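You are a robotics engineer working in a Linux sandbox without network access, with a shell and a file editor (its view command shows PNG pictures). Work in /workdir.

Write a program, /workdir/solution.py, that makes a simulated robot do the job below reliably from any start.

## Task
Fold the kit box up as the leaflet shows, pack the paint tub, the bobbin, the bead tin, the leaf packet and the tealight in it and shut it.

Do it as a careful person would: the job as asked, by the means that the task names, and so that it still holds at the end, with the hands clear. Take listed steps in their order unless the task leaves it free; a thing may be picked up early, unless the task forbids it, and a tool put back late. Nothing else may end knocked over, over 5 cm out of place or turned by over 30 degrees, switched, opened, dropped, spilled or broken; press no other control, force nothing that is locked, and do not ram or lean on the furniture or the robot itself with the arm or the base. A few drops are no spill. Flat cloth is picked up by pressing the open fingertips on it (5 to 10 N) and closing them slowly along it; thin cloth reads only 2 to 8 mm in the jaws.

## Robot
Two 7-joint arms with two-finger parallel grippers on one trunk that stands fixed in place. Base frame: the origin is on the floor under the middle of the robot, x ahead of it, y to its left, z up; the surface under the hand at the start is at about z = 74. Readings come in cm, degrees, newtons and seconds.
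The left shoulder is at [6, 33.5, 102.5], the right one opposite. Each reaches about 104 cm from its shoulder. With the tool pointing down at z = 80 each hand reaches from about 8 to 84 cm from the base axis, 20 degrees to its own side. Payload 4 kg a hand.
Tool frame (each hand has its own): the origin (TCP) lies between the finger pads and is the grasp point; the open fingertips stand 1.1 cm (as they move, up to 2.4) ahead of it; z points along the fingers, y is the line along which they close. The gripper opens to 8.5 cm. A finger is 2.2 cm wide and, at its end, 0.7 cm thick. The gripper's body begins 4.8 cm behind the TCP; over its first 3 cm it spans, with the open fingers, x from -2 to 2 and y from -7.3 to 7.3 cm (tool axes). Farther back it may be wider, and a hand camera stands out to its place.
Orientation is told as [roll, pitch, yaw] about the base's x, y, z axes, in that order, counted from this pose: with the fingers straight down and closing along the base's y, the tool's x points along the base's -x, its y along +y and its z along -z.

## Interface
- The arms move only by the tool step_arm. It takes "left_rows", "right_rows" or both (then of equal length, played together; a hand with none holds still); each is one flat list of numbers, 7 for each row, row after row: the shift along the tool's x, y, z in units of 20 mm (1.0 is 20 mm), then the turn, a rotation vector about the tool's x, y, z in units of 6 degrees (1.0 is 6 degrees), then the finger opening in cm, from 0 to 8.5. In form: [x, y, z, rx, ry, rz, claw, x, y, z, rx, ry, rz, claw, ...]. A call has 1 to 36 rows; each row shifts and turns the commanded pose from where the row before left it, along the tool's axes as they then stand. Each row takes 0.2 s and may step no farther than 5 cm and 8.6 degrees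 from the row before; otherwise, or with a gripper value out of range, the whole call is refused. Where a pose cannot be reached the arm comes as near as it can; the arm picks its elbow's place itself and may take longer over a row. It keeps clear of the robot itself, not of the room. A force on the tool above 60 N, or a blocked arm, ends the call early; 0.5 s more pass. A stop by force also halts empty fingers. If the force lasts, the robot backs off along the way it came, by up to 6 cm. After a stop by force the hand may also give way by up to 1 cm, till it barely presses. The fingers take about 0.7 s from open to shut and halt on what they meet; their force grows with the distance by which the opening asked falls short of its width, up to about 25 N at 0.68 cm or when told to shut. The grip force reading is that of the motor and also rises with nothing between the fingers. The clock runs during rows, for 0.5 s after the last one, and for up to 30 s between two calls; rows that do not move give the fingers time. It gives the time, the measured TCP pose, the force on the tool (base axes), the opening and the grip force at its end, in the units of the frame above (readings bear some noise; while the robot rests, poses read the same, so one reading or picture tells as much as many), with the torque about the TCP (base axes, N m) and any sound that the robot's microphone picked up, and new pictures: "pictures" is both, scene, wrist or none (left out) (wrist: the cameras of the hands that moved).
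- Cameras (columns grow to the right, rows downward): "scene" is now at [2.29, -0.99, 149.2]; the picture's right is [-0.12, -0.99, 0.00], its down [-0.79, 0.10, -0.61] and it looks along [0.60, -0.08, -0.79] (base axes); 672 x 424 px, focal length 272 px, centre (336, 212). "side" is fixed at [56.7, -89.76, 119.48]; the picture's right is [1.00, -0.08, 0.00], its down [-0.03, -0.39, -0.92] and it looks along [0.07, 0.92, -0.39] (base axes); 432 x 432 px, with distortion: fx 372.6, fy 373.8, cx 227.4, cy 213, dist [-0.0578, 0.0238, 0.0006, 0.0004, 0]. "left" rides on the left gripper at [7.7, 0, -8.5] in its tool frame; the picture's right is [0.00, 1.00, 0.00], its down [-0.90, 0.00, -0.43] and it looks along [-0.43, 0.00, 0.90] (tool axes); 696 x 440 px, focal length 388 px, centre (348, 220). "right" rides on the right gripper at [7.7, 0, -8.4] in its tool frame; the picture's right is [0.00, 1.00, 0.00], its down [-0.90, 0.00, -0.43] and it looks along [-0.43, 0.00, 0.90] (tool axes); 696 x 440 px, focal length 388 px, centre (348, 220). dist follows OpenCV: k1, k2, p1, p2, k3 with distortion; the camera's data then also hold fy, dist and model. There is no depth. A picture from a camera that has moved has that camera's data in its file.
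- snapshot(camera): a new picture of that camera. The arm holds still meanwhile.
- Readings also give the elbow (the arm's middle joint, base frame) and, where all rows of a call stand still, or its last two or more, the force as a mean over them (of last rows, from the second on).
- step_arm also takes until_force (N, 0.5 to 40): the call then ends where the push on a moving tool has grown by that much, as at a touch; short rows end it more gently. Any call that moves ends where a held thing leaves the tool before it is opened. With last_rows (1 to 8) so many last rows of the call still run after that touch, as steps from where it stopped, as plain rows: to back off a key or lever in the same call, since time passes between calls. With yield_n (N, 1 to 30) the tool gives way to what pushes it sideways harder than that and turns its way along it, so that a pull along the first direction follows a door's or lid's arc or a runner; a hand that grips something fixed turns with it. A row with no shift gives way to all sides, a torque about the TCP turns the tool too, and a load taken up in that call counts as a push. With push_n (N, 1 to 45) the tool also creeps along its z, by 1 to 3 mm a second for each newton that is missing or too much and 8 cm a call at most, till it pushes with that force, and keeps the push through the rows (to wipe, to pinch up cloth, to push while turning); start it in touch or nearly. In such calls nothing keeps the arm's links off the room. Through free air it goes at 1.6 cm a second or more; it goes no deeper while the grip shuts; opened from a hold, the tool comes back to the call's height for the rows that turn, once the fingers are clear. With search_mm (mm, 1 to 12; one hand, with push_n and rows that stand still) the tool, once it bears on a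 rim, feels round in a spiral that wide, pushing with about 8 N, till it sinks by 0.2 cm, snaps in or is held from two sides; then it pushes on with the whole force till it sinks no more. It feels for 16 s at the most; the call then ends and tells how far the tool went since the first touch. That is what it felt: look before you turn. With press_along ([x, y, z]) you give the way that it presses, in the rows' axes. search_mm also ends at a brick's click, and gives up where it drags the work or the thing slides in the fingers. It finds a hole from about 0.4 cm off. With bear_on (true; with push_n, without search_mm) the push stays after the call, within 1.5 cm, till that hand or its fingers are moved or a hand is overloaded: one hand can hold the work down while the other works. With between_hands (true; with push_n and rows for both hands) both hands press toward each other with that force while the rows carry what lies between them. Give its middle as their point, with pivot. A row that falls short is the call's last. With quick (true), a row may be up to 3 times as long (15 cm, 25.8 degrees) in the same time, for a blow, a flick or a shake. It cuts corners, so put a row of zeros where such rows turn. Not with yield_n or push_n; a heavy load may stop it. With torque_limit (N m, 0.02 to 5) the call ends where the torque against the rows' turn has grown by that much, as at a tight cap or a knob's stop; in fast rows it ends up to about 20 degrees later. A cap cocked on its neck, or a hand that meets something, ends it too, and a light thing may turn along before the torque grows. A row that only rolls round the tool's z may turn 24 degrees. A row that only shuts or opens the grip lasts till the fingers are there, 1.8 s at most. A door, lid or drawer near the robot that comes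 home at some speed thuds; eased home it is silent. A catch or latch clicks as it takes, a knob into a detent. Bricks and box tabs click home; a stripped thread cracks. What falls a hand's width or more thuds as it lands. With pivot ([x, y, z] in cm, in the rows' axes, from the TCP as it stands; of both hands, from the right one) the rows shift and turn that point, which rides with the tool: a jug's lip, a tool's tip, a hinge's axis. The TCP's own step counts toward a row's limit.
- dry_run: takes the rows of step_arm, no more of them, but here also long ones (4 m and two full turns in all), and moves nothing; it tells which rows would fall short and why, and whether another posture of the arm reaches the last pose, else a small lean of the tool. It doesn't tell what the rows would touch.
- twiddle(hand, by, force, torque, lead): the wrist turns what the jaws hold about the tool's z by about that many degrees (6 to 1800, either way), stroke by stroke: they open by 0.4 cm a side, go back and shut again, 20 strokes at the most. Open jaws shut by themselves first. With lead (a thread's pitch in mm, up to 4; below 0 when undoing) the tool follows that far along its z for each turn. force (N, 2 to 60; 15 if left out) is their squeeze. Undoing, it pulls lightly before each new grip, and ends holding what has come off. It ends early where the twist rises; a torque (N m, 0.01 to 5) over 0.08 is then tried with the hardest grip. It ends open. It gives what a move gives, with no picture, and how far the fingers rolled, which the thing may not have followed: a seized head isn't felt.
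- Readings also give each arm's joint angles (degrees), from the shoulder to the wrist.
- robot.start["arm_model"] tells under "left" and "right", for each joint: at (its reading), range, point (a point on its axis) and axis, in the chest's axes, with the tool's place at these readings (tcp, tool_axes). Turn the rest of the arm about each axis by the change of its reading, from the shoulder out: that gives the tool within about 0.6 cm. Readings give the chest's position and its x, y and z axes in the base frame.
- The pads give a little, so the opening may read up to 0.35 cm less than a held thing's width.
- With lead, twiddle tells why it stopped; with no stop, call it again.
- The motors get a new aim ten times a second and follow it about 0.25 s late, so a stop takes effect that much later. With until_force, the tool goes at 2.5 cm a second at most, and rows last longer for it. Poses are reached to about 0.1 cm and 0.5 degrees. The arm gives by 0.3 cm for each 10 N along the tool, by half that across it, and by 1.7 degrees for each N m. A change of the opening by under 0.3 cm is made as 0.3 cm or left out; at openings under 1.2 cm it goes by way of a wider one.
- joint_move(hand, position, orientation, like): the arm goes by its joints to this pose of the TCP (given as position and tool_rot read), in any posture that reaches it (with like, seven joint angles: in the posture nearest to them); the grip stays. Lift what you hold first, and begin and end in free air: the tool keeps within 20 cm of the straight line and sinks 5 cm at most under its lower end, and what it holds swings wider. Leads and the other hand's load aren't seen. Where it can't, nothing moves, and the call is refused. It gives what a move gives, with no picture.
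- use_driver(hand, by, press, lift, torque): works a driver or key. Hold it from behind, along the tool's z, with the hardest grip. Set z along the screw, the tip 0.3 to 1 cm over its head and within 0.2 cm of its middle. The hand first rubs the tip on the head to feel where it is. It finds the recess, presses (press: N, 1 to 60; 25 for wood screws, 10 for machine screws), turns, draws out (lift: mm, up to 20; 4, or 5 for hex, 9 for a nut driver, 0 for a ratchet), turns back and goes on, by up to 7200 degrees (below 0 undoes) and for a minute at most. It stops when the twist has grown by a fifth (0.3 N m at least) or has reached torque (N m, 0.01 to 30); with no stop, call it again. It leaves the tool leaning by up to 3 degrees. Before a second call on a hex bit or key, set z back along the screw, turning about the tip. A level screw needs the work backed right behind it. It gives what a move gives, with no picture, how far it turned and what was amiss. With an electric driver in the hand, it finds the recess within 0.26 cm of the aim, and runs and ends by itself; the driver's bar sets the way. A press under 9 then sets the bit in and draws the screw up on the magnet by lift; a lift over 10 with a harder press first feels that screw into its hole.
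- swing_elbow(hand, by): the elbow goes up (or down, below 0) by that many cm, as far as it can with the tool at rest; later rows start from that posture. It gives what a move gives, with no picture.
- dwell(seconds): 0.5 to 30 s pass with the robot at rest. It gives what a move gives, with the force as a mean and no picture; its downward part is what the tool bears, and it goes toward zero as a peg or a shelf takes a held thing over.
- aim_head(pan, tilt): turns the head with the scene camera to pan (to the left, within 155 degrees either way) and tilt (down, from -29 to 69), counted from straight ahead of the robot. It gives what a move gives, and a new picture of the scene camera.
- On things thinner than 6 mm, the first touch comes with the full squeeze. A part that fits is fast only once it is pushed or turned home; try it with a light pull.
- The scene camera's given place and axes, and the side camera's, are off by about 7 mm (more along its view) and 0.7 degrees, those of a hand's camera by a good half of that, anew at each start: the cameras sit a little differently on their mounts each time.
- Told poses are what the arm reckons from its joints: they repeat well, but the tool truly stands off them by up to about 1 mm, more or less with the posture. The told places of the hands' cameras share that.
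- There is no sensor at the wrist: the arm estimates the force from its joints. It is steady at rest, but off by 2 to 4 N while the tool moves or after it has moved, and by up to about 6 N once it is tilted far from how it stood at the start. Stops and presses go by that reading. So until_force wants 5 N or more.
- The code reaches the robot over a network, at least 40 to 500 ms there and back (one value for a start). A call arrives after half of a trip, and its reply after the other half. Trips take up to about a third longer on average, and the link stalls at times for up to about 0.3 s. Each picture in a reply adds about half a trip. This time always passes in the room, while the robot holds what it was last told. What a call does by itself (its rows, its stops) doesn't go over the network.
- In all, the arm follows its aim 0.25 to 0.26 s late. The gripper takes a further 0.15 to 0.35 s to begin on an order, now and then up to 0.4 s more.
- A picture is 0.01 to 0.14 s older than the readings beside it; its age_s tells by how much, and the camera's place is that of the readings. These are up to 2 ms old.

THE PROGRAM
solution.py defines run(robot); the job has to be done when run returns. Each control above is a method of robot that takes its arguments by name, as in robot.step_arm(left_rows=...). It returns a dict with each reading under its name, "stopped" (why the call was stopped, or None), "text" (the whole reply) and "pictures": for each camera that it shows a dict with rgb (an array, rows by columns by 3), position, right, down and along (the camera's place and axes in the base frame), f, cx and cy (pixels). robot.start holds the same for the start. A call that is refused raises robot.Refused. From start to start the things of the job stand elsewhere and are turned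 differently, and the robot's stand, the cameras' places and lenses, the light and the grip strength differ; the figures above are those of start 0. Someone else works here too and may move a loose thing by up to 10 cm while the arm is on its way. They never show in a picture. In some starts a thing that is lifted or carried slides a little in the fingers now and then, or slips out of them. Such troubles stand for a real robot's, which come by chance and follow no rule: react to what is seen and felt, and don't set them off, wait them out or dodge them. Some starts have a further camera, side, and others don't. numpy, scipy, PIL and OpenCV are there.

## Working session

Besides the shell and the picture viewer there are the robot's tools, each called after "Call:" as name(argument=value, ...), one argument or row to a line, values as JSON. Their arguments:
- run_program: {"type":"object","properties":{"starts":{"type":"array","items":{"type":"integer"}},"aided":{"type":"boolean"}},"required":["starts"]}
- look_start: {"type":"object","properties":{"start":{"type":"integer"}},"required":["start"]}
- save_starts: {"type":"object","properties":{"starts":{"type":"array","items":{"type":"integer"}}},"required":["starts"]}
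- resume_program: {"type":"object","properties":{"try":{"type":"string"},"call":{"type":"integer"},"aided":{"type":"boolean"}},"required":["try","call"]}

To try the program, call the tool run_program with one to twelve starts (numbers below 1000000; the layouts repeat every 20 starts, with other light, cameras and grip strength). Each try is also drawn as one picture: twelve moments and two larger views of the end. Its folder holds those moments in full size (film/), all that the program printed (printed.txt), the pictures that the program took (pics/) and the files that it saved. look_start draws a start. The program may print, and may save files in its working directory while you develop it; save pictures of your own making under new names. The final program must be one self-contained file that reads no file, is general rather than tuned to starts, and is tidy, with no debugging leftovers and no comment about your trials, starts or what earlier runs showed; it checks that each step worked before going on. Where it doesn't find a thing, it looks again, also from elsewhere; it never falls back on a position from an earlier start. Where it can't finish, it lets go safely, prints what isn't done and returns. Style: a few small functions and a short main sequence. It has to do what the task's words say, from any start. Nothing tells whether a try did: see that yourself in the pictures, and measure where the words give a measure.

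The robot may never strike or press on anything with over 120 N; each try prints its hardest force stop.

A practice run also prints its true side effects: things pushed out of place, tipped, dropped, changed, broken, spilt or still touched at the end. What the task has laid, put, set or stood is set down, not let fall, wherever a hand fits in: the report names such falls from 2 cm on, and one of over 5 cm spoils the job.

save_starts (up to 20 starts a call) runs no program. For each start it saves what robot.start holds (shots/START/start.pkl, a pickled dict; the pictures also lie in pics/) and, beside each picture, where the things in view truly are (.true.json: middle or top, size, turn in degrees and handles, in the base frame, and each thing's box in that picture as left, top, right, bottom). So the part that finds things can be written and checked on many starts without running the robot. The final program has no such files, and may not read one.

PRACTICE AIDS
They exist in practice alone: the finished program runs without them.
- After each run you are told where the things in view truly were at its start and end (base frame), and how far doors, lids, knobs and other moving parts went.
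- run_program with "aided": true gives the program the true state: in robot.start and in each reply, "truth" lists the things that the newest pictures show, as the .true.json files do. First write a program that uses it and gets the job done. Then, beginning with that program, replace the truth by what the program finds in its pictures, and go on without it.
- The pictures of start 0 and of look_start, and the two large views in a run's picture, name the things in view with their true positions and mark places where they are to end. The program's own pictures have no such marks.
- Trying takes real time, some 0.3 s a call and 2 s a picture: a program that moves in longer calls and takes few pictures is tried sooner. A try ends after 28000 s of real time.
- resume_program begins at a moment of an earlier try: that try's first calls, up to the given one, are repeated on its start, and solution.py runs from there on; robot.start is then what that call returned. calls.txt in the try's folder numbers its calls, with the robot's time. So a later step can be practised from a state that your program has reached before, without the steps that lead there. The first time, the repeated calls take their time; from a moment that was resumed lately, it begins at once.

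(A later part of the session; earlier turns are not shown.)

View /workdir/v/scenes0.png

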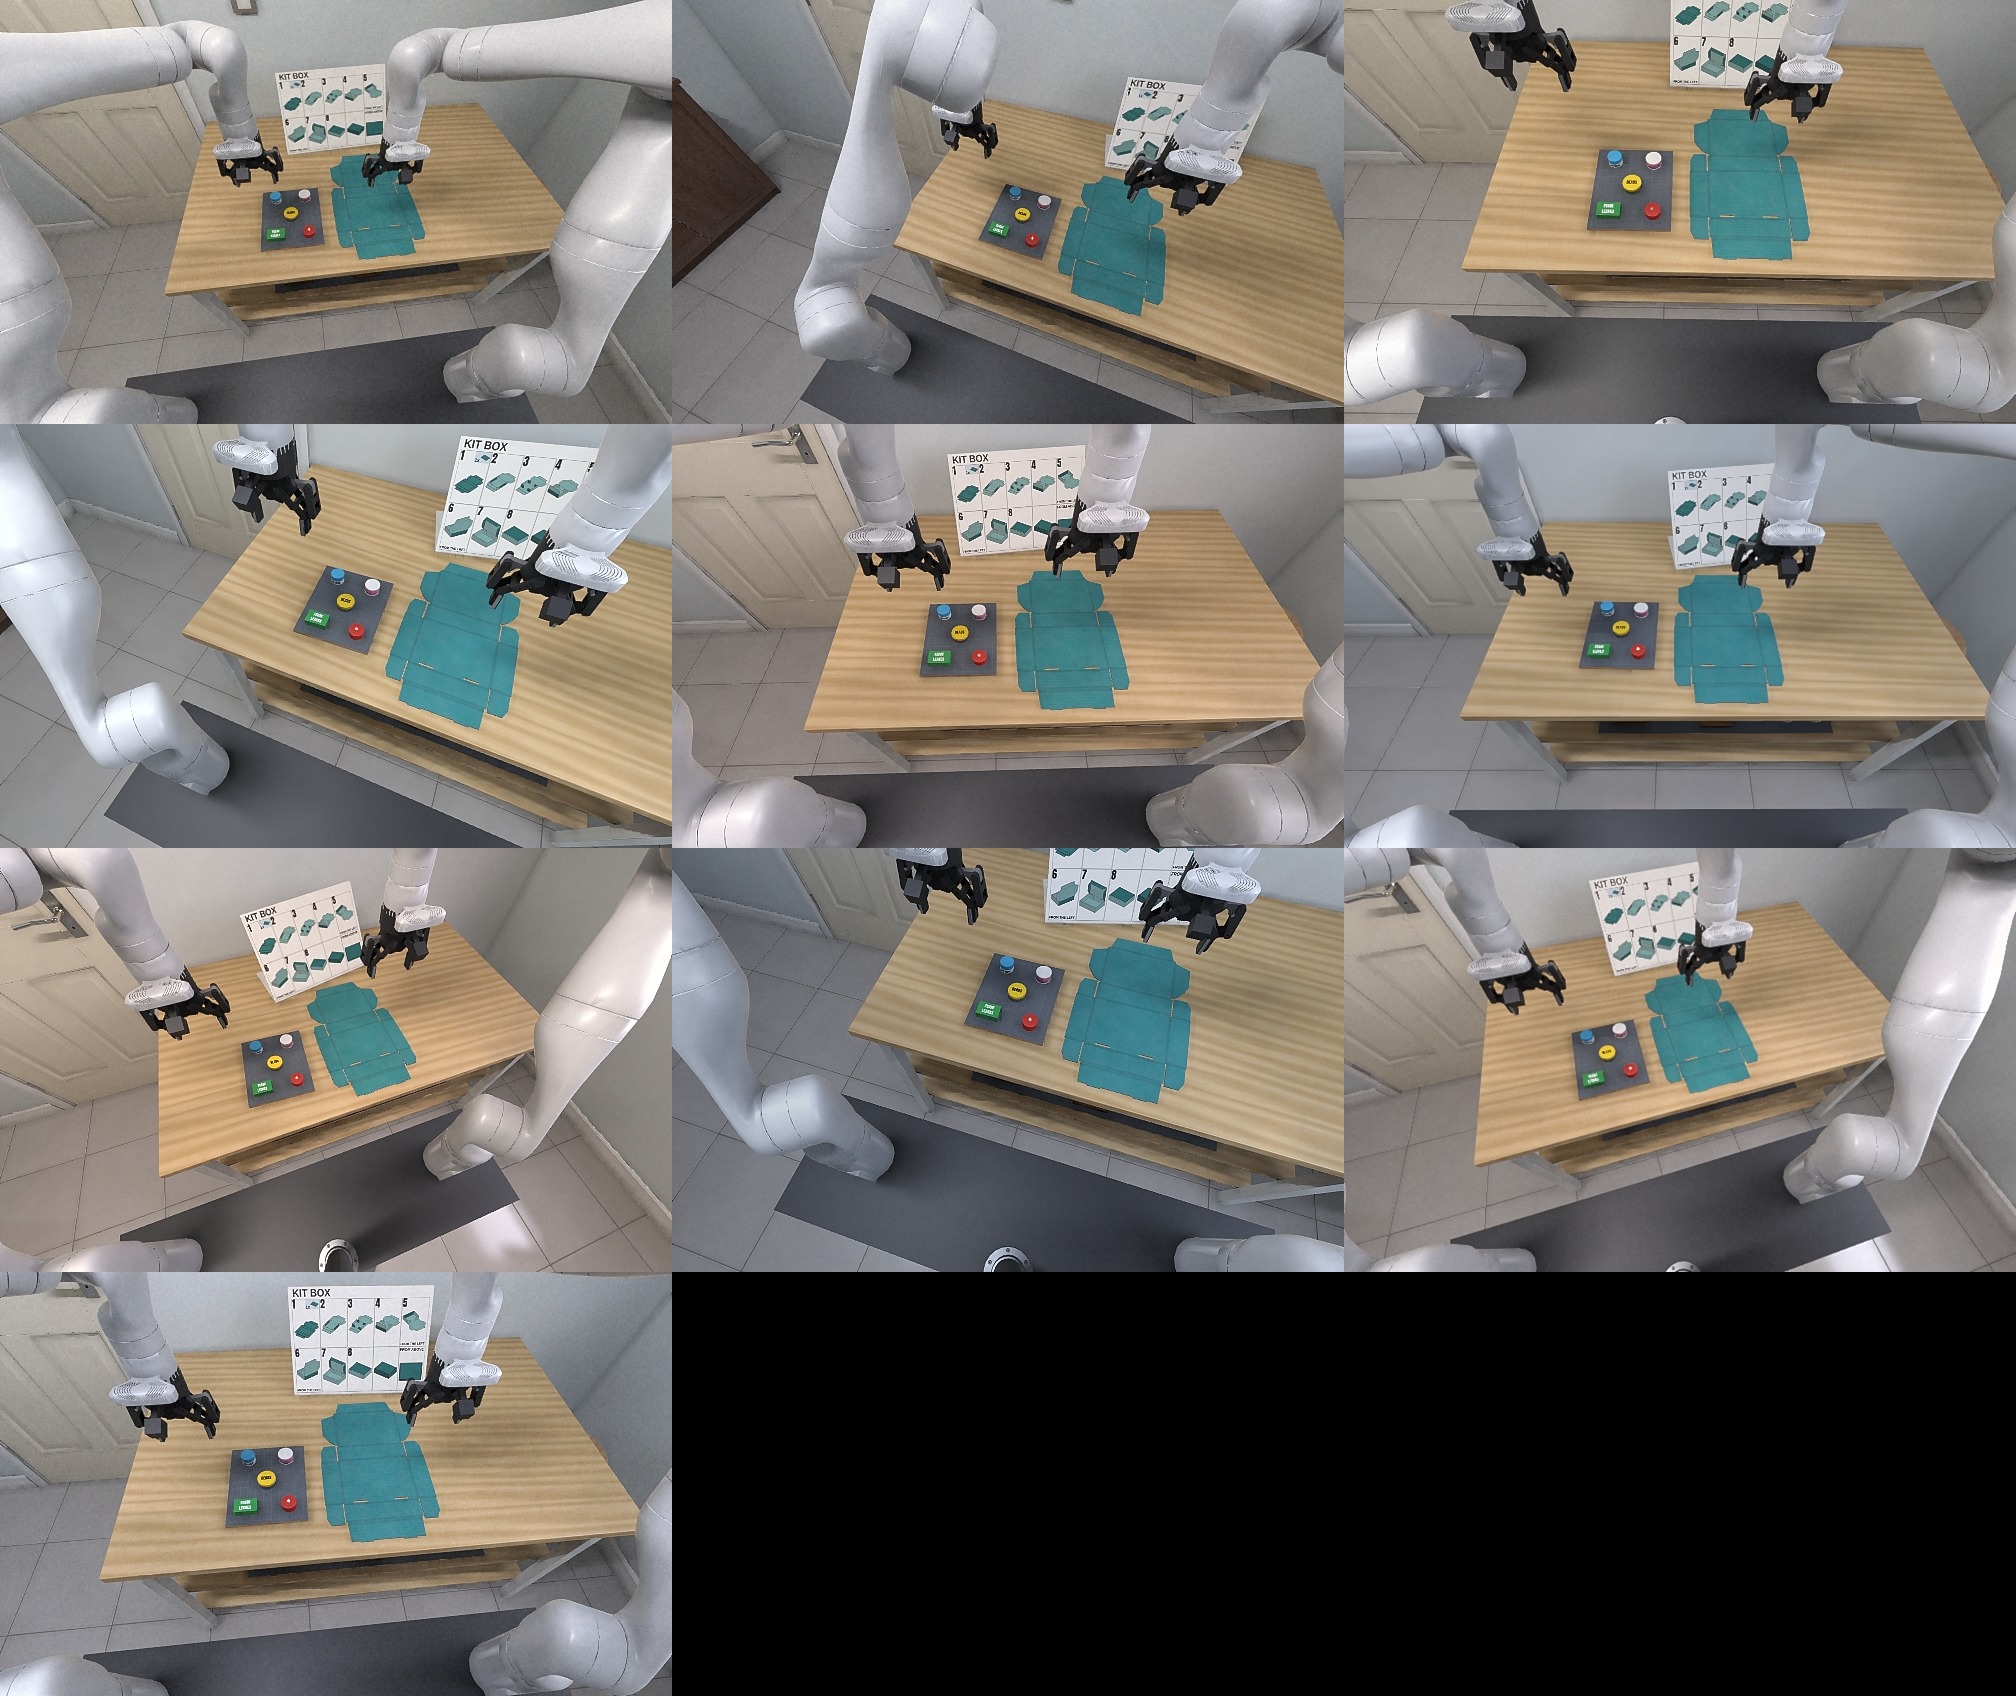

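View /workdir/shots/0/pics/000_right.png

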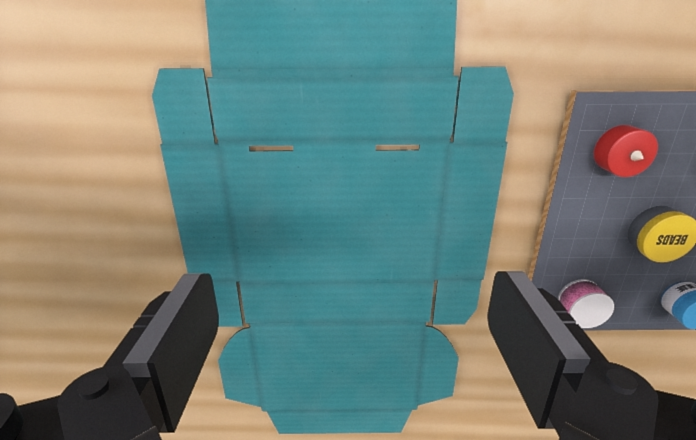

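```bash
cd /workdir; cat > lib0.py <<'EOF'
import numpy as np, cv2
from scipy.spatial.transform import Rotation as Rot, Slerp
R0=np.diag([-1.,1,-1])
def rpy(r=0,p=0,y=0): return Rot.from_euler('xyz',[r,p,y],degrees=True).as_matrix()@R0
def to_rpy(R): return Rot.from_matrix(R@R0).as_euler('xyz',degrees=True)
def ray(c,u,v):
    return np.array(c['along'])+np.array(c['right'])*(u-c['cx'])/c['f']+np.array(c['down'])*(v-c['cy'])/c['f']
def on_z(c,u,v,z):
    d=ray(c,u,v); p=np.array(c['position']); return p+d*(z-p[2])/d[2]
def proj(c,P):
    d=np.asarray(P,float)-np.array(c['position']); w=d@np.array(c['along'])
    return np.stack([c['cx']+c['f']*(d@np.array(c['right']))/w,c['cy']+c['f']*(d@np.array(c['down']))/w],-1)
EOF
python3 -c "
from lib0 import *
import pickle
d=pickle.load(open('shots/0/start.pkl','rb'))
c=d['pictures']['scene']
for uv in [(287,154),(385,145),(167,295),(563,246),(478,102),(205,122)]: print(uv,on_z(c,*uv,74))
d=pickle.load(open('shots/9/start.pkl','rb'))
c=d['pictures']['scene']
for uv in [(294,122),(424,120),(100,307),(518,66),(166,78)]: print(uv,on_z(c,*uv,74))
"
cat > solution.py <<'EOF'
import numpy as np, cv2
from scipy.spatial.transform import Rotation as Rot, Slerp
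R0=np.diag([-1.,1,-1])
def rpy(r=0,p=0,y=0): return Rot.from_euler('xyz',[r,p,y],degrees=True).as_matrix()@R0
class Arm:
    def __init__(s,robot,name):
        s.r=robot; s.n=name; s.sync(robot.start); s.g=8.5
    def sync(s,o):
        s.p=np.array(o[s.n+'_position']); s.R=rpy(*o[s.n+'_tool_rot'])
    def rows(s,p,R,g=None,v=3.0,w=7.0):
        p=np.array(p,float); g=s.g if g is None else g
        rv=Rot.from_matrix(s.R.T@R).as_rotvec()
        n=max(1,int(np.ceil(max(np.linalg.norm(p-s.p)/v,np.degrees(np.linalg.norm(rv))/w))))
        dp=(p-s.p)/n; out=[]
        for i in range(n):
            out+=list(s.R.T@dp/2)+list(np.degrees(rv/n)/6)+[g]
            s.p=s.p+dp; s.R=s.R@Rot.from_rotvec(rv/n).as_matrix()
        s.g=g
        return [float(x) for x in out]
    def go(s,p,R,g=None,**k):
        o=s.r.step_arm(**{s.n+'_rows':s.rows(p,R,g)},**k)
        print(s.n,'cmd',np.round(s.p,2),'got',o[s.n+'_position'],o[s.n+'_tool_rot'],o['stopped'])
        return o
def run(robot):
    L=Arm(robot,'left'); R=Arm(robot,'right')
    bx,by=42.5,-8
    L.go([40,30,105],rpy())
    o=R.go([bx+15,by+7,100],rpy(0,-30,0),pictures='both')
    print(o['text']); print([k for k in o])
    R.go([bx+24,by+7,94],rpy(0,-30,0),pictures='both')
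    R.go([bx+28,by+13,96],rpy(0,-30,0),pictures='wrist')
    R.go([bx+28,by+1,96],rpy(0,-30,0),pictures='wrist')
    R.go([bx+25,by+13,88],rpy(0,-30,0),pictures='wrist')
    R.go([bx+25,by+1,88],rpy(0,-30,0),pictures='wrist')
    R.go([bx+10,by,100],rpy(0,25,0),pictures='wrist')
    R.go([bx-6,by,90],rpy(0,25,0),pictures='wrist')
    R.go([bx+5,by,90],rpy(0,25,0),pictures='wrist')
    R.go([bx+16,by,90],rpy(0,25,0),pictures='wrist')
EOF
```

```text
(287, 154) [91.93013129  8.33702296 74.        ]
(385, 145) [ 92.57137442 -33.37259831  74.        ]
(167, 295) [36.00909714 42.80722357 74.        ]
(563, 246) [ 36.96919166 -77.87909455  74.        ]
(478, 102) [119.59778021 -87.54450393  74.        ]
(205, 122) [119.14517274  45.83131413  74.        ]
(294, 122) [90.43009568  3.30539449 74.        ]
(424, 120) [ 86.69791507 -39.47840802  74.        ]
(100, 307) [33.18131013 49.18784632 74.        ]
(518, 66) [112.93540913 -83.14591635  74.        ]
(166, 78) [119.84817014  49.38746075  74.        ]
```

Call:
run_program(
  starts=[12],
  aided=true,
)

```text
start 12: the program ran to its end; ended at 22 s after 11 calls; force stops 0; side effects: none; picture: runs/002_start12/film.png
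truly, at the start (base frame, cm): kit box middle [42.5, -8.0, 74.1], turned -90.0 degrees; paint tub middle [48.7, 26.1, 76.4], turned -91.0 degrees; kit box inside top [42.7, -8.0, 74.3], turned -90.0 degrees; bobbin middle [48.6, 16.1, 76.1], turned -91.0 degrees; bead tin middle [41.2, 21.3, 76.0], turned -91.0 degrees; leaf packet middle [33.7, 26.4, 75.9], turned -91.0 degrees; tealight middle [33.6, 15.9, 76.4], turned -91.0 degrees; kit box back wall middle [52.2, -8.0, 74.1], turned to -0.0 degrees (shut 90.0, open 0.0); kit box right back ear middle [52.1, -20.1, 74.1], turned to 0.0 degrees (shut 90.0, open 0.0); kit box lid middle [61.3, -8.0, 74.1], turned to 0.0 degrees (shut 90.0, open 0.0); kit box right lid wing middle [61.6, -19.0, 74.1], turned to 0.0 degrees (shut 90.0, open 0.0); kit box right side middle [42.5, -20.1, 74.1], turned to 0.0 degrees (shut 90.0, open 0.0); kit box left back ear middle [52.1, 4.1, 74.1], turned to 0.0 degrees (shut 90.0, open 0.0); kit box lid flap middle [69.9, -8.0, 74.1], turned to 0.0 degrees (shut 90.0, open 0.0); kit box left lid wing middle [61.6, 3.1, 74.1], turned to 0.0 degrees (shut 90.0, open 0.0); kit box left side middle [42.5, 4.1, 74.1], turned to 0.0 degrees (shut 90.0, open 0.0)
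truly, at the end (base frame, cm): kit box middle [42.5, -8.0, 74.1], turned -90.0 degrees; paint tub middle [48.7, 26.1, 76.4], turned -91.0 degrees; kit box inside top [42.7, -8.0, 74.3], turned -90.0 degrees; bobbin middle [48.6, 16.1, 76.1], turned -91.0 degrees; bead tin middle [41.2, 21.3, 76.0], turned -91.0 degrees; leaf packet middle [33.7, 26.4, 75.9], turned -91.0 degrees; tealight middle [33.6, 15.9, 76.4], turned -91.0 degrees; kit box lid middle [61.3, -8.0, 74.1], turned to 0.0 degrees (shut 90.0, open 0.0); kit box back wall middle [52.2, -8.0, 74.1], turned to -0.0 degrees (shut 90.0, open 0.0); kit box lid flap middle [69.9, -8.0, 74.1], turned to 0.0 degrees (shut 90.0, open 0.0); kit box left lid wing middle [61.6, 3.1, 74.1], turned to 0.0 degrees (shut 90.0, open 0.0); kit box right lid wing middle [61.6, -19.0, 74.1], turned to 0.0 degrees (shut 90.0, open 0.0); kit box left back ear middle [52.1, 4.1, 74.1], turned to 0.0 degrees (shut 90.0, open 0.0); kit box right back ear middle [52.1, -20.1, 74.1], turned to 0.0 degrees (shut 90.0, open 0.0); kit box left side middle [42.5, 4.1, 74.1], turned to 0.0 degrees (shut 90.0, open 0.0); kit box right side middle [42.5, -20.1, 74.1], turned to 0.0 degrees (shut 90.0, open 0.0)
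truly, parts that move: kit box back wall turns from 90 (shut) to 0 (open) degrees: -0 at the start, -0 to -0 on the way, -0 at the end; kit box right back ear turns from 90 (shut) to 0 (open) degrees: 0 at the start, 0 to 0 on the way, 0 at the end; kit box lid turns from 90 (shut) to 0 (open) degrees: 0 at the start, 0 to 0 on the way, 0 at the end; kit box right lid wing turns from 90 (shut) to 0 (open) degrees: 0 at the start, 0 to 0 on the way, 0 at the end; kit box right side turns from 90 (shut) to 0 (open) degrees: 0 at the start, 0 to 0 on the way, 0 at the end; kit box left back ear turns from 90 (shut) to 0 (open) degrees: 0 at the start, 0 to 0 on the way, 0 at the end; kit box lid flap turns from 90 (shut) to 0 (open) degrees: 0 at the start, 0 to 0 on the way, 0 at the end; kit box left lid wing turns from 90 (shut) to 0 (open) degrees: 0 at the start, 0 to 0 on the way, 0 at the end
left cmd [ 40.  30. 105.] got [39.96, 29.93, 105.0] [0.1, -0.3, 0.0] None
right cmd [ 57.5  -1.  100. ] got [57.56, -0.99, 99.98] [-0.4, -29.8, -0.2] None
t: 3.1
left_position: [40.02, 29.93, 105.02]
left_tool_rot: [0.0, -0.1, 0.0]
left_contact_force: [0.5, -0.5, 0.5]
left_ft_torque: [0.14, 0.17, 0.02]
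left_grip_width: 8.51
left_finger_force: 0.0
left_joint angles: [-51.2, 15.0, -69.6, 98.9, 14.5, 76.2, 158.7]
left_elbow: [11.72, 41.59, 143.29]
right_position: [57.56, -0.99, 99.98]
right_tool_rot: [-0.4, -29.8, -0.2]
right_contact_force: [-0.8, 1.5, 0.0]
right_ft_torque: [-0.16, -0.42, 0.07]
right_grip_width: 8.51
right_finger_force: 0.1
right_joint angles: [26.0, 30.4, -24.7, 85.4, 43.6, 52.5, 111.2]
right_elbow: [25.19, -24.31, 138.91]
right joints allow a turn about the tool's z of: [360.0, -70.0]
chest position: [0.02, 0.02, 102.48]
chest axes: [[1.0, 0.0, -0.0001], [0.0, 1.0, 0.0], [0.0001, 0.0, 1.0]]
head pan, tilt: [21.5, 64.8]
['stopped', 'text', 't', 'left_position', 'left_tool_rot', 'left_contact_force', 'left_ft_torque', 'left_grip_width', 'left_finger_force', 'left_joint angles', 'left_elbow', 'right_position', 'right_tool_rot', 'right_contact_force', 'right_ft_torque', 'right_grip_width', 'right_finger_force', 'right_joint angles', 'right_elbow', "right joints allow a turn about the tool's z of", 'chest position', 'chest axes', 'head pan, tilt', 'truth', 'pictures']
right cmd [66.5 -1.  94. ] got [66.58, -1.08, 93.99] [-0.1, -30.0, 0.0] None
right cmd [70.5  5.  96. ] got [70.61, 4.91, 96.0] [-0.3, -29.9, 0.0] None
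right cmd [70.5 -7.  96. ] got [70.51, -7.08, 96.04] [-0.1, -30.1, 0.0] None
right cmd [67.5  5.  88. ] got [67.57, 4.99, 88.03] [-0.3, -30.1, -0.1] None
right cmd [67.5 -7.  88. ] got [67.48, -7.06, 88.02] [-0.1, -30.1, 0.0] None
right cmd [ 52.5  -8.  100. ] got [52.52, -8.03, 99.99] [0.1, 24.8, 0.3] None
right cmd [36.5 -8.  90. ] got [36.5, -7.97, 89.99] [-0.2, 24.9, -0.3] None
right cmd [47.5 -8.  90. ] got [47.43, -7.94, 89.94] [-0.1, 25.1, -0.2] None
right cmd [58.5 -8.  90. ] got [58.43, -7.97, 89.91] [-0.1, 25.1, -0.3] None
```

```bash
cd /workdir; ls -R runs/002_start12; cat runs/002_start12/calls.txt | cut -c1-300
```

```text
runs/002_start12:
calls.txt
film
film.png
pics
printed.txt
solution.py

runs/002_start12/film:
00_0s.png
01_0s.png
02_3s.png
03_3s.png
04_5s.png
05_5s.png
06_11s.png
07_11s.png
08_18s.png
09_18s.png
10_22s.png
11_22s.png

runs/002_start12/pics:
000_left.json
000_left.png
000_right.json
000_right.png
000_scene.json
000_scene.png
000_side.json
000_side.png
002_right.json
002_right.png
002_scene.json
002_scene.png
003_right.json
003_right.png
003_scene.json
003_scene.png
004_right.json
004_right.png
005_right.json
005_right.png
006_right.json
006_right.png
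008_right.json
008_right.png
009_right.json
009_right.png
010_right.json
010_right.png
012_right.json
012_right.png
013_right.json
013_right.png
1 1.3 s step_arm
2 3.1 s step_arm
3 5.2 s step_arm
4 7.0 s step_arm
5 9.0 s step_arm
6 11.0 s step_arm
7 13.0 s step_arm
8 15.8 s step_arm
9 18.2 s step_arm
10 20.0 s step_arm
11 21.9 s step_arm
```

View /workdir/runs/002_start12/film.png

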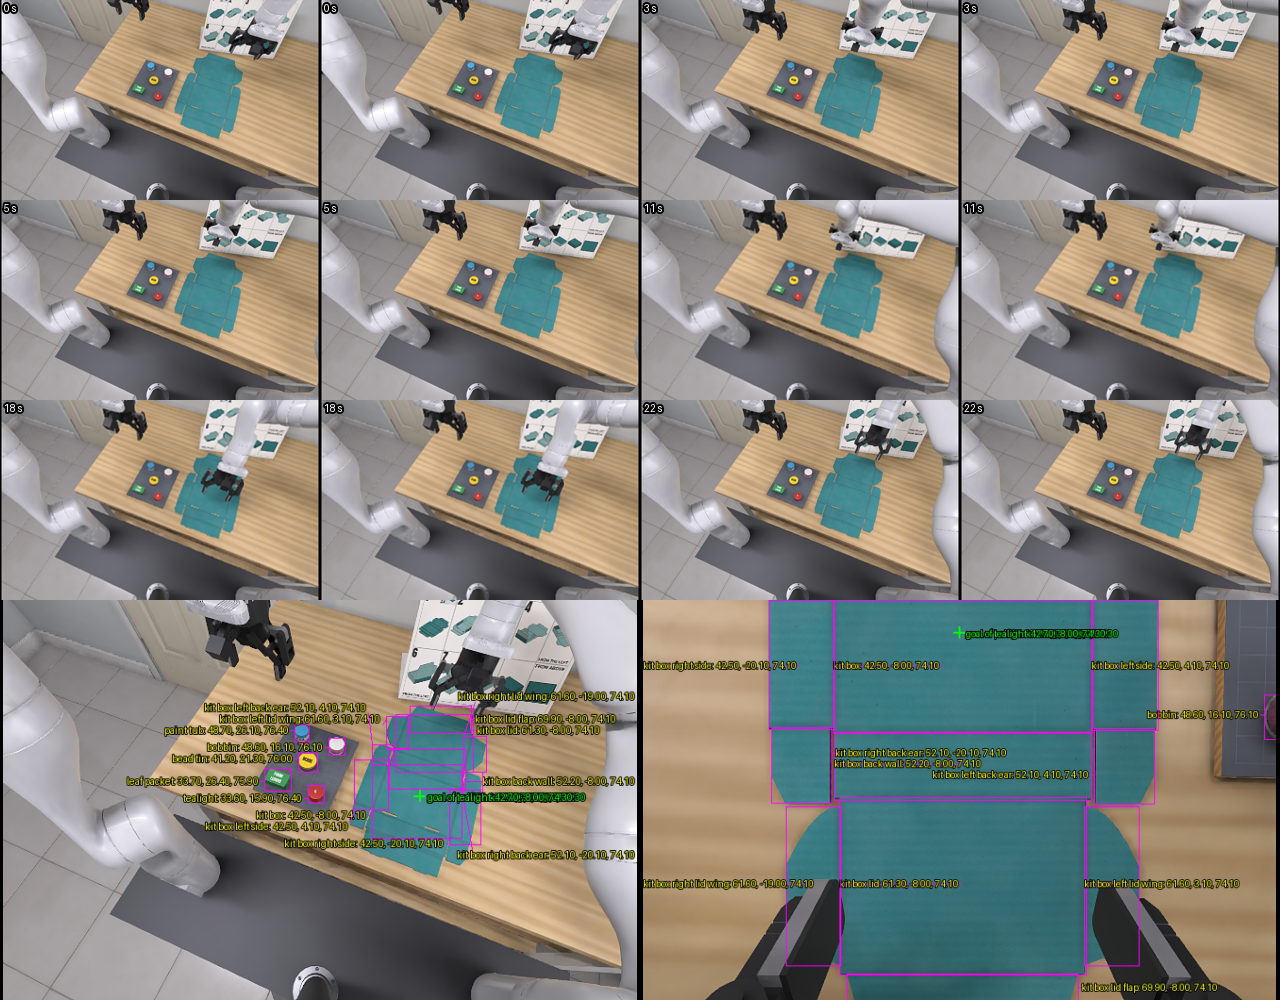

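```bash
cd /workdir; python3 -c "
from PIL import Image
W=Image.new('RGB',(696*2,440*3))
for i,n in enumerate(['002','003','004','005','006','008']):
    W.paste(Image.open(f'runs/002_start12/pics/{n}_right.png').rotate(180),((i%2)*696,(i//2)*440))
W.save('v/a.png')
"
```

```text
(no output)
```

View /workdir/v/a.png

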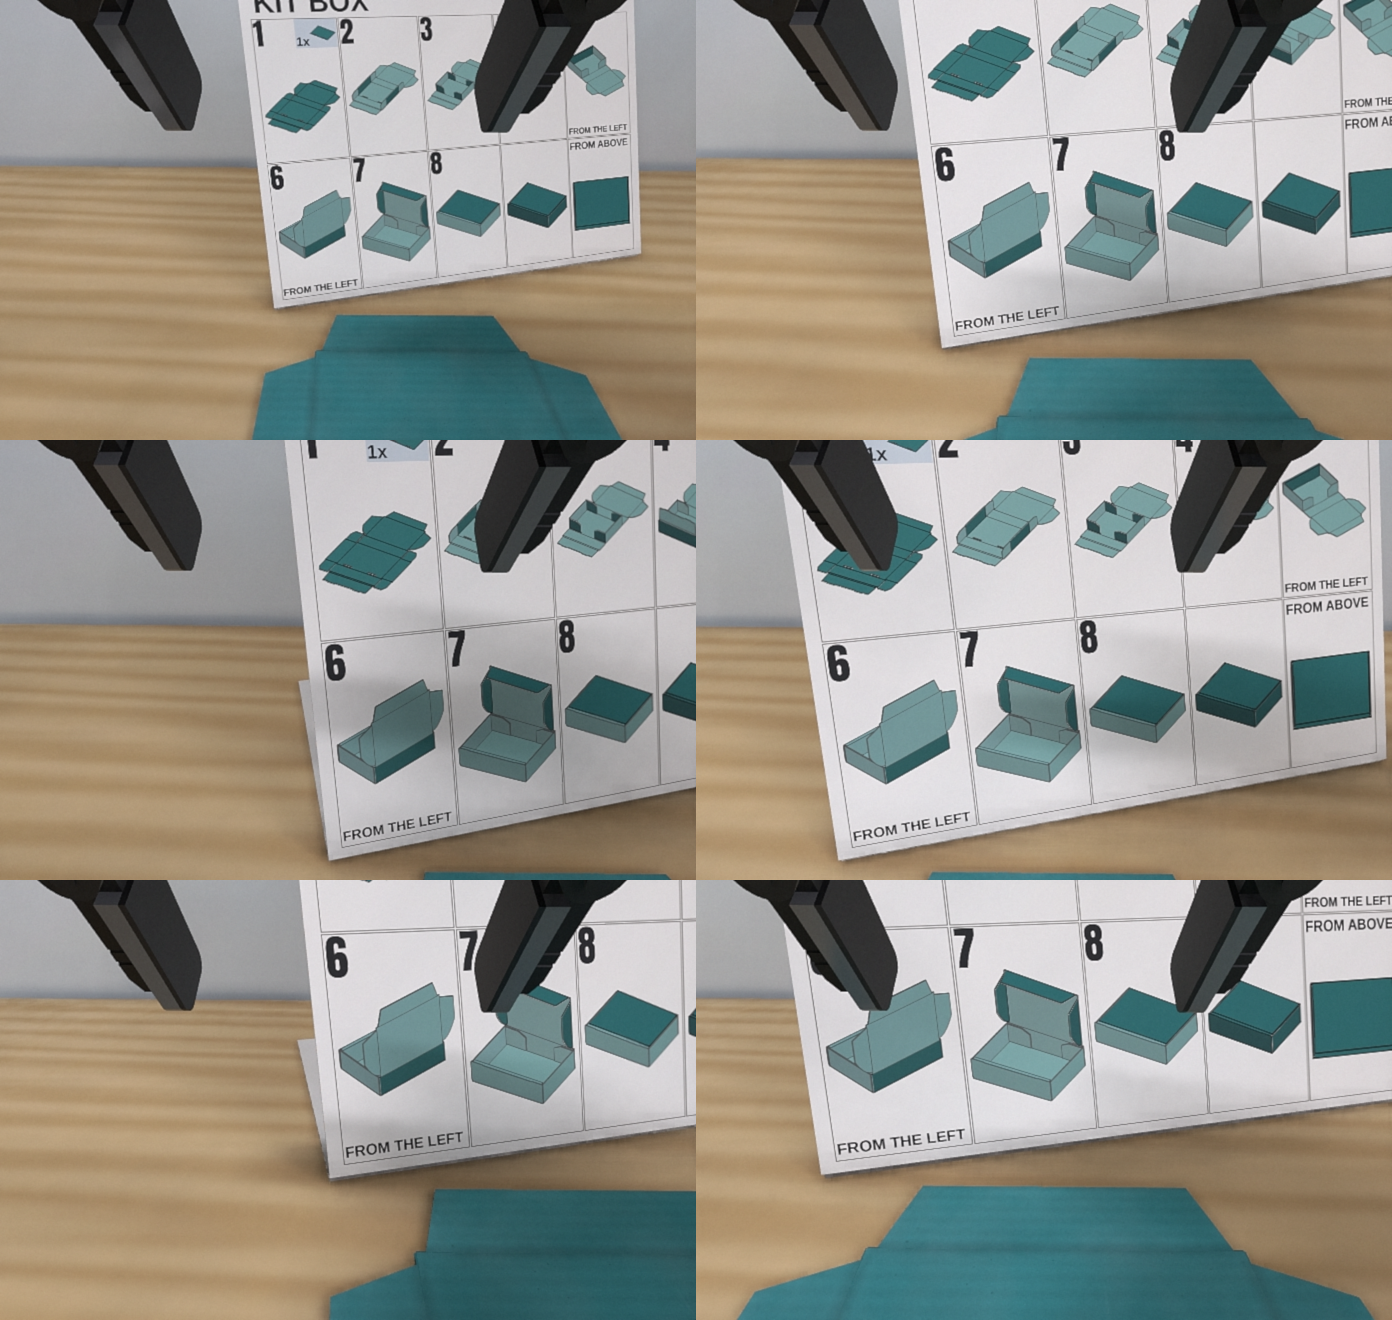

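```bash
cd /workdir; cat > ortho.py <<'EOF'
from lib0 import *
import json
def load(p):
    c=json.load(open(p+'.json')); c['rgb']=cv2.imread(p+'.png'); return c
def ortho(c,x0,x1,y0,y1,z,s=30):
    xs=np.arange(x1,x0,-1/s); ys=np.arange(y1,y0,-1/s)
    X,Y=np.meshgrid(xs,ys,indexing='ij')
    uv=proj(c,np.stack([X,Y,np.full_like(X,z)],-1)).astype(np.float32)
    return cv2.remap(c['rgb'],uv[...,0],uv[...,1],cv2.INTER_CUBIC)
def grid(im,x0,x1,y0,y1,s,ox,oy):
    for x in range(int(np.ceil(x0-ox)),int(x1-ox)+1):
        r=int((x1-ox-x)*s); cv2.line(im,(0,r),(12,r),(0,0,255),1); cv2.putText(im,str(x),(14,r+4),0,0.4,(0,0,255),1)
    for y in range(int(np.ceil(y0-oy)),int(y1-oy)+1):
        r=int((y1-oy-y)*s); cv2.line(im,(r,0),(r,12),(0,0,255),1); cv2.putText(im,str(y),(r-8,24),0,0.4,(0,0,255),1)
    return im
EOF
python3 -c "
from ortho import *
bx,by=42.5,-8
for n,(a,b) in {'010':(-20,2),'012':(-8,16),'013':(5,32)}.items():
    c=load(f'runs/002_start12/pics/{n}_right')
    im=ortho(c,bx+a,bx+b,by-17,by+17,74.3,40)
    cv2.imwrite(f'v/o{n}.png',grid(im,bx+a,bx+b,by-17,by+17,40,bx,by))
"
python3 -c "
import json,glob
T={}
for s in range(20):
  TT={}
  for f in glob.glob(f'/workdir/shots/{s}/pics/*.true.json'):
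    for t in json.load(open(f))['things']: TT[t['name']]=t
  b=TT['kit box']['centre']
  for k,t in TT.items():
    if 'pivot' in t:
      r=lambda p:[round(p[i]-[b[0],b[1],74][i],2) for i in range(3)]
      T[k]=(r(t['centre']),r(t['pivot']),t['axis'],[r(h) for h in t.get('handles',[])],t['shut_open'])
for k,v in T.items(): print(k,v)
"
```

```text
kit box front wall ([-9.6, 0.0, 0.1], [-7.1, 0.0, 0.1], [0.0, 1.0, 0.0], [], [90.0, 0.0])
kit box wall top ([-12.4, 0.0, 0.1], [-12.0, 0.0, 0.1], [0.0, 1.0, 0.0], [], [90.0, 0.0])
kit box inner wall ([-15.1, 0.0, 0.1], [-12.7, 0.0, 0.1], [0.0, 1.0, 0.0], [[-16.7, 0.0, 0.1]], [90.0, 0.0])
kit box left front ear ([-9.7, 12.1, 0.1], [-6.8, 12.2, 0.1], [0.0, 1.0, 0.0], [[-12.0, 11.1, 0.1]], [90.0, 0.0])
kit box right front ear ([-9.7, -12.1, 0.1], [-6.8, -12.2, 0.1], [0.0, 1.0, 0.0], [[-12.0, -11.7, 0.1]], [90.0, 0.0])
kit box left side ([0.0, 12.1, 0.1], [0.0, 9.7, 0.1], [1.0, 0.0, 0.0], [], [90.0, 0.0])
kit box right side ([0.0, -12.1, 0.1], [0.0, -9.7, 0.1], [-1.0, 0.0, 0.0], [], [90.0, 0.0])
kit box back wall ([9.7, 0.0, 0.1], [7.2, 0.0, 0.1], [0.0, -1.0, 0.0], [], [90.0, 0.0])
kit box right back ear ([9.6, -12.1, 0.1], [6.9, -12.2, 0.1], [0.0, -1.0, 0.0], [[11.7, -11.7, 0.1]], [90.0, 0.0])
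kit box left back ear ([9.6, 12.1, 0.1], [6.9, 12.2, 0.1], [0.0, -1.0, 0.0], [[11.7, 11.1, 0.1]], [90.0, 0.0])
kit box lid ([18.8, 0.0, 0.1], [12.1, 0.0, 0.1], [0.0, -1.0, 0.0], [], [90.0, 0.0])
kit box right lid wing ([19.1, -11.0, 0.1], [18.8, -9.2, 0.1], [-1.0, 0.0, 0.0], [[20.2, -12.5, 0.1]], [90.0, 0.0])
kit box lid flap ([27.4, 0.0, 0.1], [25.4, 0.0, 0.1], [0.0, -1.0, 0.0], [[28.7, 0.0, 0.1]], [90.0, 0.0])
kit box left lid wing ([19.1, 11.1, 0.1], [18.8, 9.2, 0.1], [1.0, 0.0, 0.0], [[20.2, 12.5, 0.1]], [90.0, 0.0])
```

View /workdir/v/o010.png

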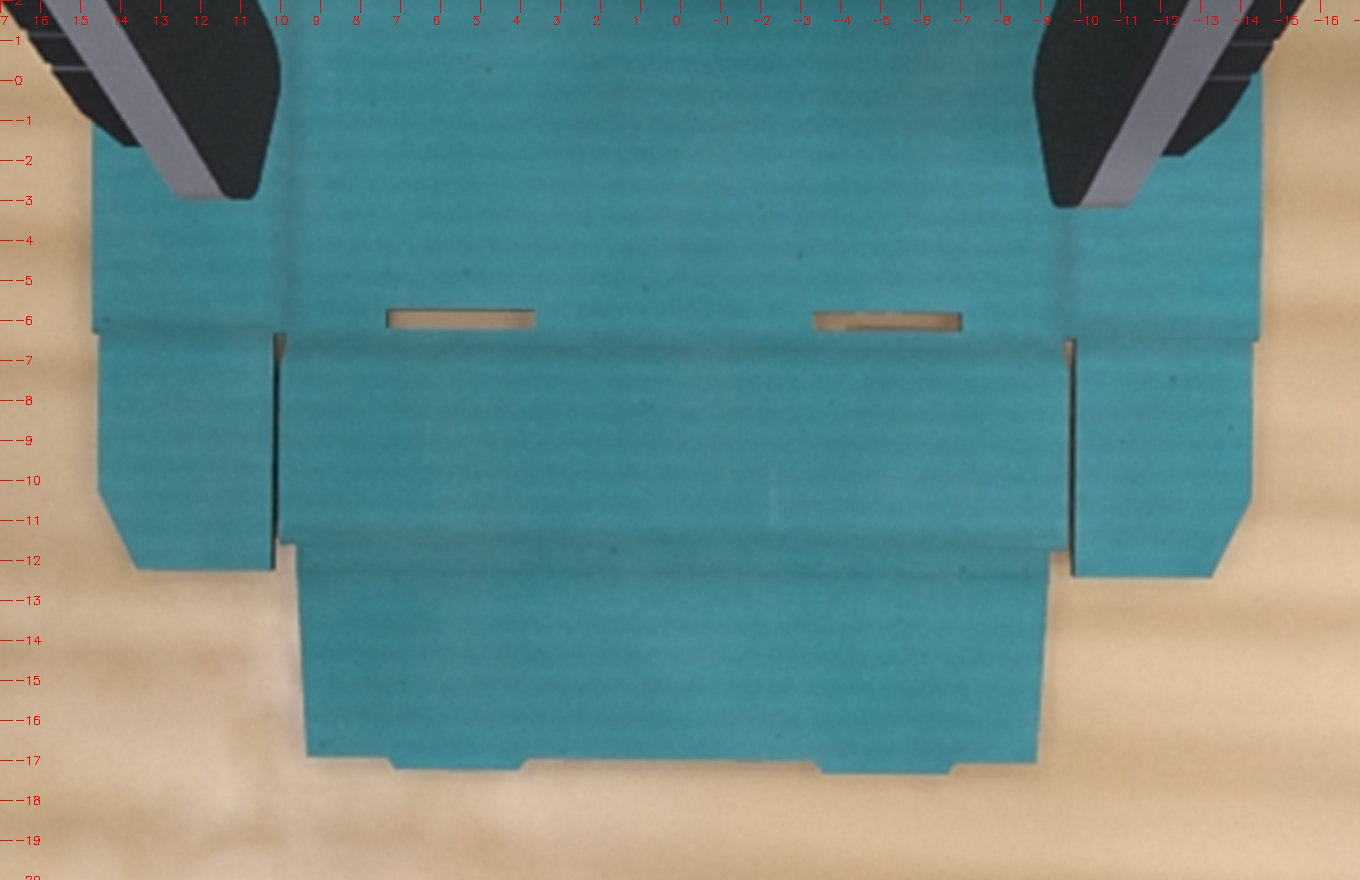

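View /workdir/v/o013.png

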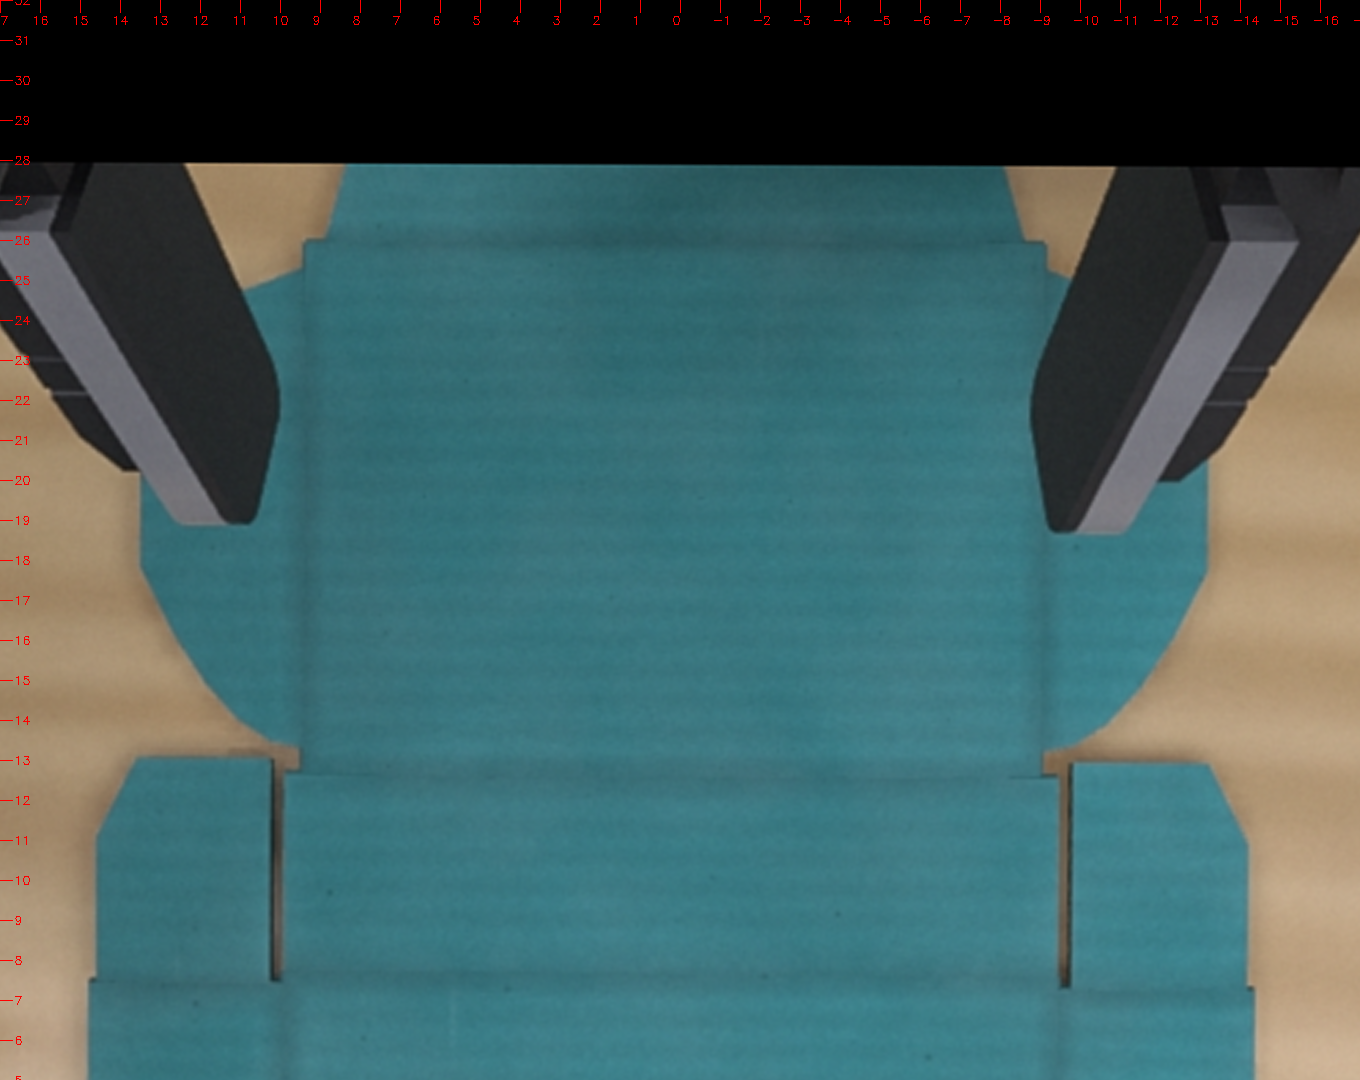

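```bash
cd /workdir
cat > mk.sh <<'EOF'
#!/bin/bash
cat xlib.py "$@" > solution.py; python3 -m py_compile solution.py
EOF
chmod +x mk.sh
cat > xlib.py <<'EOF'
import numpy as np, cv2
from scipy.spatial.transform import Rotation as Rot, Slerp
np.set_printoptions(precision=2,suppress=True,linewidth=200)
R0=np.diag([-1.,1,-1])
def rpy(r=0,p=0,y=0): return Rot.from_euler('xyz',[r,p,y],degrees=True).as_matrix()@R0
def to_rpy(R): return Rot.from_matrix(R@R0).as_euler('xyz',degrees=True)
def ori(yaw=0,lx=0,ly=0):
    """tool turned by yaw about its own axis, then its body leaned toward +x by lx, +y by ly degrees"""
    return Rot.from_rotvec([-ly,lx,0],degrees=True).as_matrix()@rpy(0,0,yaw)
def tipz(w): return 1.1+np.sqrt(5.749**2-(w/2-0.55)**2)-4.4
def sd(a): return np.sin(np.radians(a))
def cd(a): return np.cos(np.radians(a))
SHORT={'left side':'LS','right side':'RS','left front ear':'LFE','right front ear':'RFE','left back ear':'LBE','right back ear':'RBE','front wall':'FW','wall top':'WT','inner wall':'IW','back wall':'BW','lid':'LID','left lid wing':'LW','right lid wing':'RW','lid flap':'FL'}
class Arm:
    def __init__(s,name,o):
        s.n=name; s.sync(o); s.g=o[name+'_grip_width']; s.g=8.5 if s.g>8.3 else (0 if s.g<0.2 else s.g)
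    def sync(s,o):
        s.p=np.array(o[s.n+'_position']); s.R=rpy(*o[s.n+'_tool_rot'])
    def row(s,p,R,g):
        r=list(s.R.T@(p-s.p)/2)+list(Rot.from_matrix(s.R.T@R).as_rotvec(degrees=True)/6)+[g]
        s.p,s.R,s.g=np.array(p),R,g
        return [float(x) for x in r]
    def plan(s,wps,v,w):
        p,R,g=s.p,s.R,s.g; out=[]
        for wp in wps:
            q,Q,h=wp[:3]; vv=wp[3] if len(wp)>3 else v
            rv=Rot.from_matrix(R.T@Q).as_rotvec()
            n=max(1,int(np.ceil(max(np.linalg.norm(q-p)/vv,np.degrees(np.linalg.norm(rv))/w)-1e-6)))
            off=np.array([0,0,tipz(h)]); a=p+R@off; b=q+Q@off
            for i in range(1,n+1):
                Ri=R@Rot.from_rotvec(rv*i/n).as_matrix()
                out.append((a+(b-a)*i/n-Ri@off,Ri,h))
            p,R,g=q,Q,h
        return out
class X:
    def __init__(s,robot,org=None):
        s.r=robot; s.o=robot.start; s.L=Arm('left',s.o); s.R=Arm('right',s.o)
        s.T={}; s.note(s.o)
        s.org=np.array(org if org is not None else s.T['kit box']['centre'][:2]+[74.0]); s.B=np.eye(3)
    def note(s,o):
        for t in o.get('truth',[]) if isinstance(o.get('truth',[]),list) else o['truth']['things']: s.T[t['name']]=t
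    def rebase(s):
        b=s.T['kit box']; s.org=np.array(b['centre'][:2]+[74.0]); s.B=Rot.from_euler('z',b['yaw']+90,degrees=True).as_matrix()
    def tip(s,x,y,z,R,g=0,v=None,off=(0,0,0)):
        R=s.B@R
        p=s.org+s.B@np.array([x,y,z])-R@(np.array([0,0,tipz(g)])+np.array(off))
        return (p,R,g) if v is None else (p,R,g,v)
    def state(s,tag=''):
        o=s.o; t=o.get('truth',[]); t=t if isinstance(t,list) else t['things']
        a=' '.join(f"{SHORT[q['name'][8:]]}={q['now']:.0f}" for q in t if 'now' in q and abs(q['now'])>0.4)
        b=[f"box{np.array(q['centre'])-s.org} yaw{q['yaw']+90:.1f} tilt{q['tilt']}" for q in t if q['name']=='kit box']
        h=''
        for A in (s.L,s.R):
            R=rpy(*o[A.n+'_tool_rot']); p=np.array(o[A.n+'_position']); g=o[A.n+'_grip_width']
            h+=f" {A.n[0]}:tip{s.B.T@(p+R@[0,0,tipz(g)]-s.org)} e{p-A.p} F{np.array(o[A.n+'_contact_force'])} g{g}"
        ex=[l for l in o['text'].split('\n') if not l.startswith(('t:','left_','right_','chest','head','truth','right joints','left joints'))]
        print(f"[{tag}] t{o['t']}{h} | {a} {b} {o['stopped'] or ''} {ex or ''}")
    def go(s,L=None,R=None,v=3.0,w=7.5,tag='',pics=None,quiet=False,**k):
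        pl={A:A.plan(wp if isinstance(wp,list) else [wp],v,w) for A,wp in ((s.L,L),(s.R,R)) if wp is not None}
        n=max(len(p) for p in pl.values())
        for i in range(0,n,36):
            rows={A.n+'_rows':sum((A.row(*p[min(j,len(p)-1)]) for j in range(i,min(n,i+36))),[]) for A,p in pl.items()}
            kk=dict(k)
            if pics and i+36>=n: kk['pictures']=pics
            s.o=s.r.step_arm(**rows,**kk); s.note(s.o)
            if s.o['stopped']: break
        if not quiet: s.state(tag)
        if s.o['stopped']:
            for A in pl: A.sync(s.o)
        return s.o
    def snap(s,*cams,tag='snap'):
        for c in cams:
            o=s.r.snapshot(camera=c); s.note(o)
        if 'left_position' in o: s.o=o
        else: s.o=dict(s.o,truth=o.get('truth',[]))
        s.state(tag); return o
    def wait(s,t=0.5,tag='wait'):
        s.o=s.r.dwell(seconds=t); s.note(s.o); s.state(tag)
EOF
cat > e1.py <<'EOF'
def run(robot):
    x=X(robot); T=x.tip
    print(type(robot.start['truth']))
    HL=ori(0,0,15); D=ori()
    x.go(L=T(0,3,3,HL),R=T(0,-17,3,D),tag='above')
    x.wait()
    x.go(R=T(0,-17,-1,D),v=0.2,until_force=5,tag='touch table')
    print(x.o['text'])
    x.wait()
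    x.go(R=[(x.R.p,x.R.R,0)]*3,tag='still')
    x.go(R=(x.R.p+[0,0,1],x.R.R,0),tag='up 1')
    x.go(L=T(0,3,-1,HL),v=0.2,until_force=5,tag='touch floor')
    x.wait()
    x.go(L=(x.L.p+[0,0,-0.2],x.L.R,0),tag='press')
    x.wait()
    x.go(L=(x.L.p+[0,0,-0.1],x.L.R,0),tag='press')
    x.wait()
    for z in (0.3,0.2,0.1,0.05,0,-0.05,-0.1,-0.15,-0.2,-0.3):
        x.go(R=T(0,-16,z,D),tag=f'z{z}')
    o=x.snap('side'); print([k for k in o])
EOF
./mk.sh e1.py
```

```text
(no output)
```

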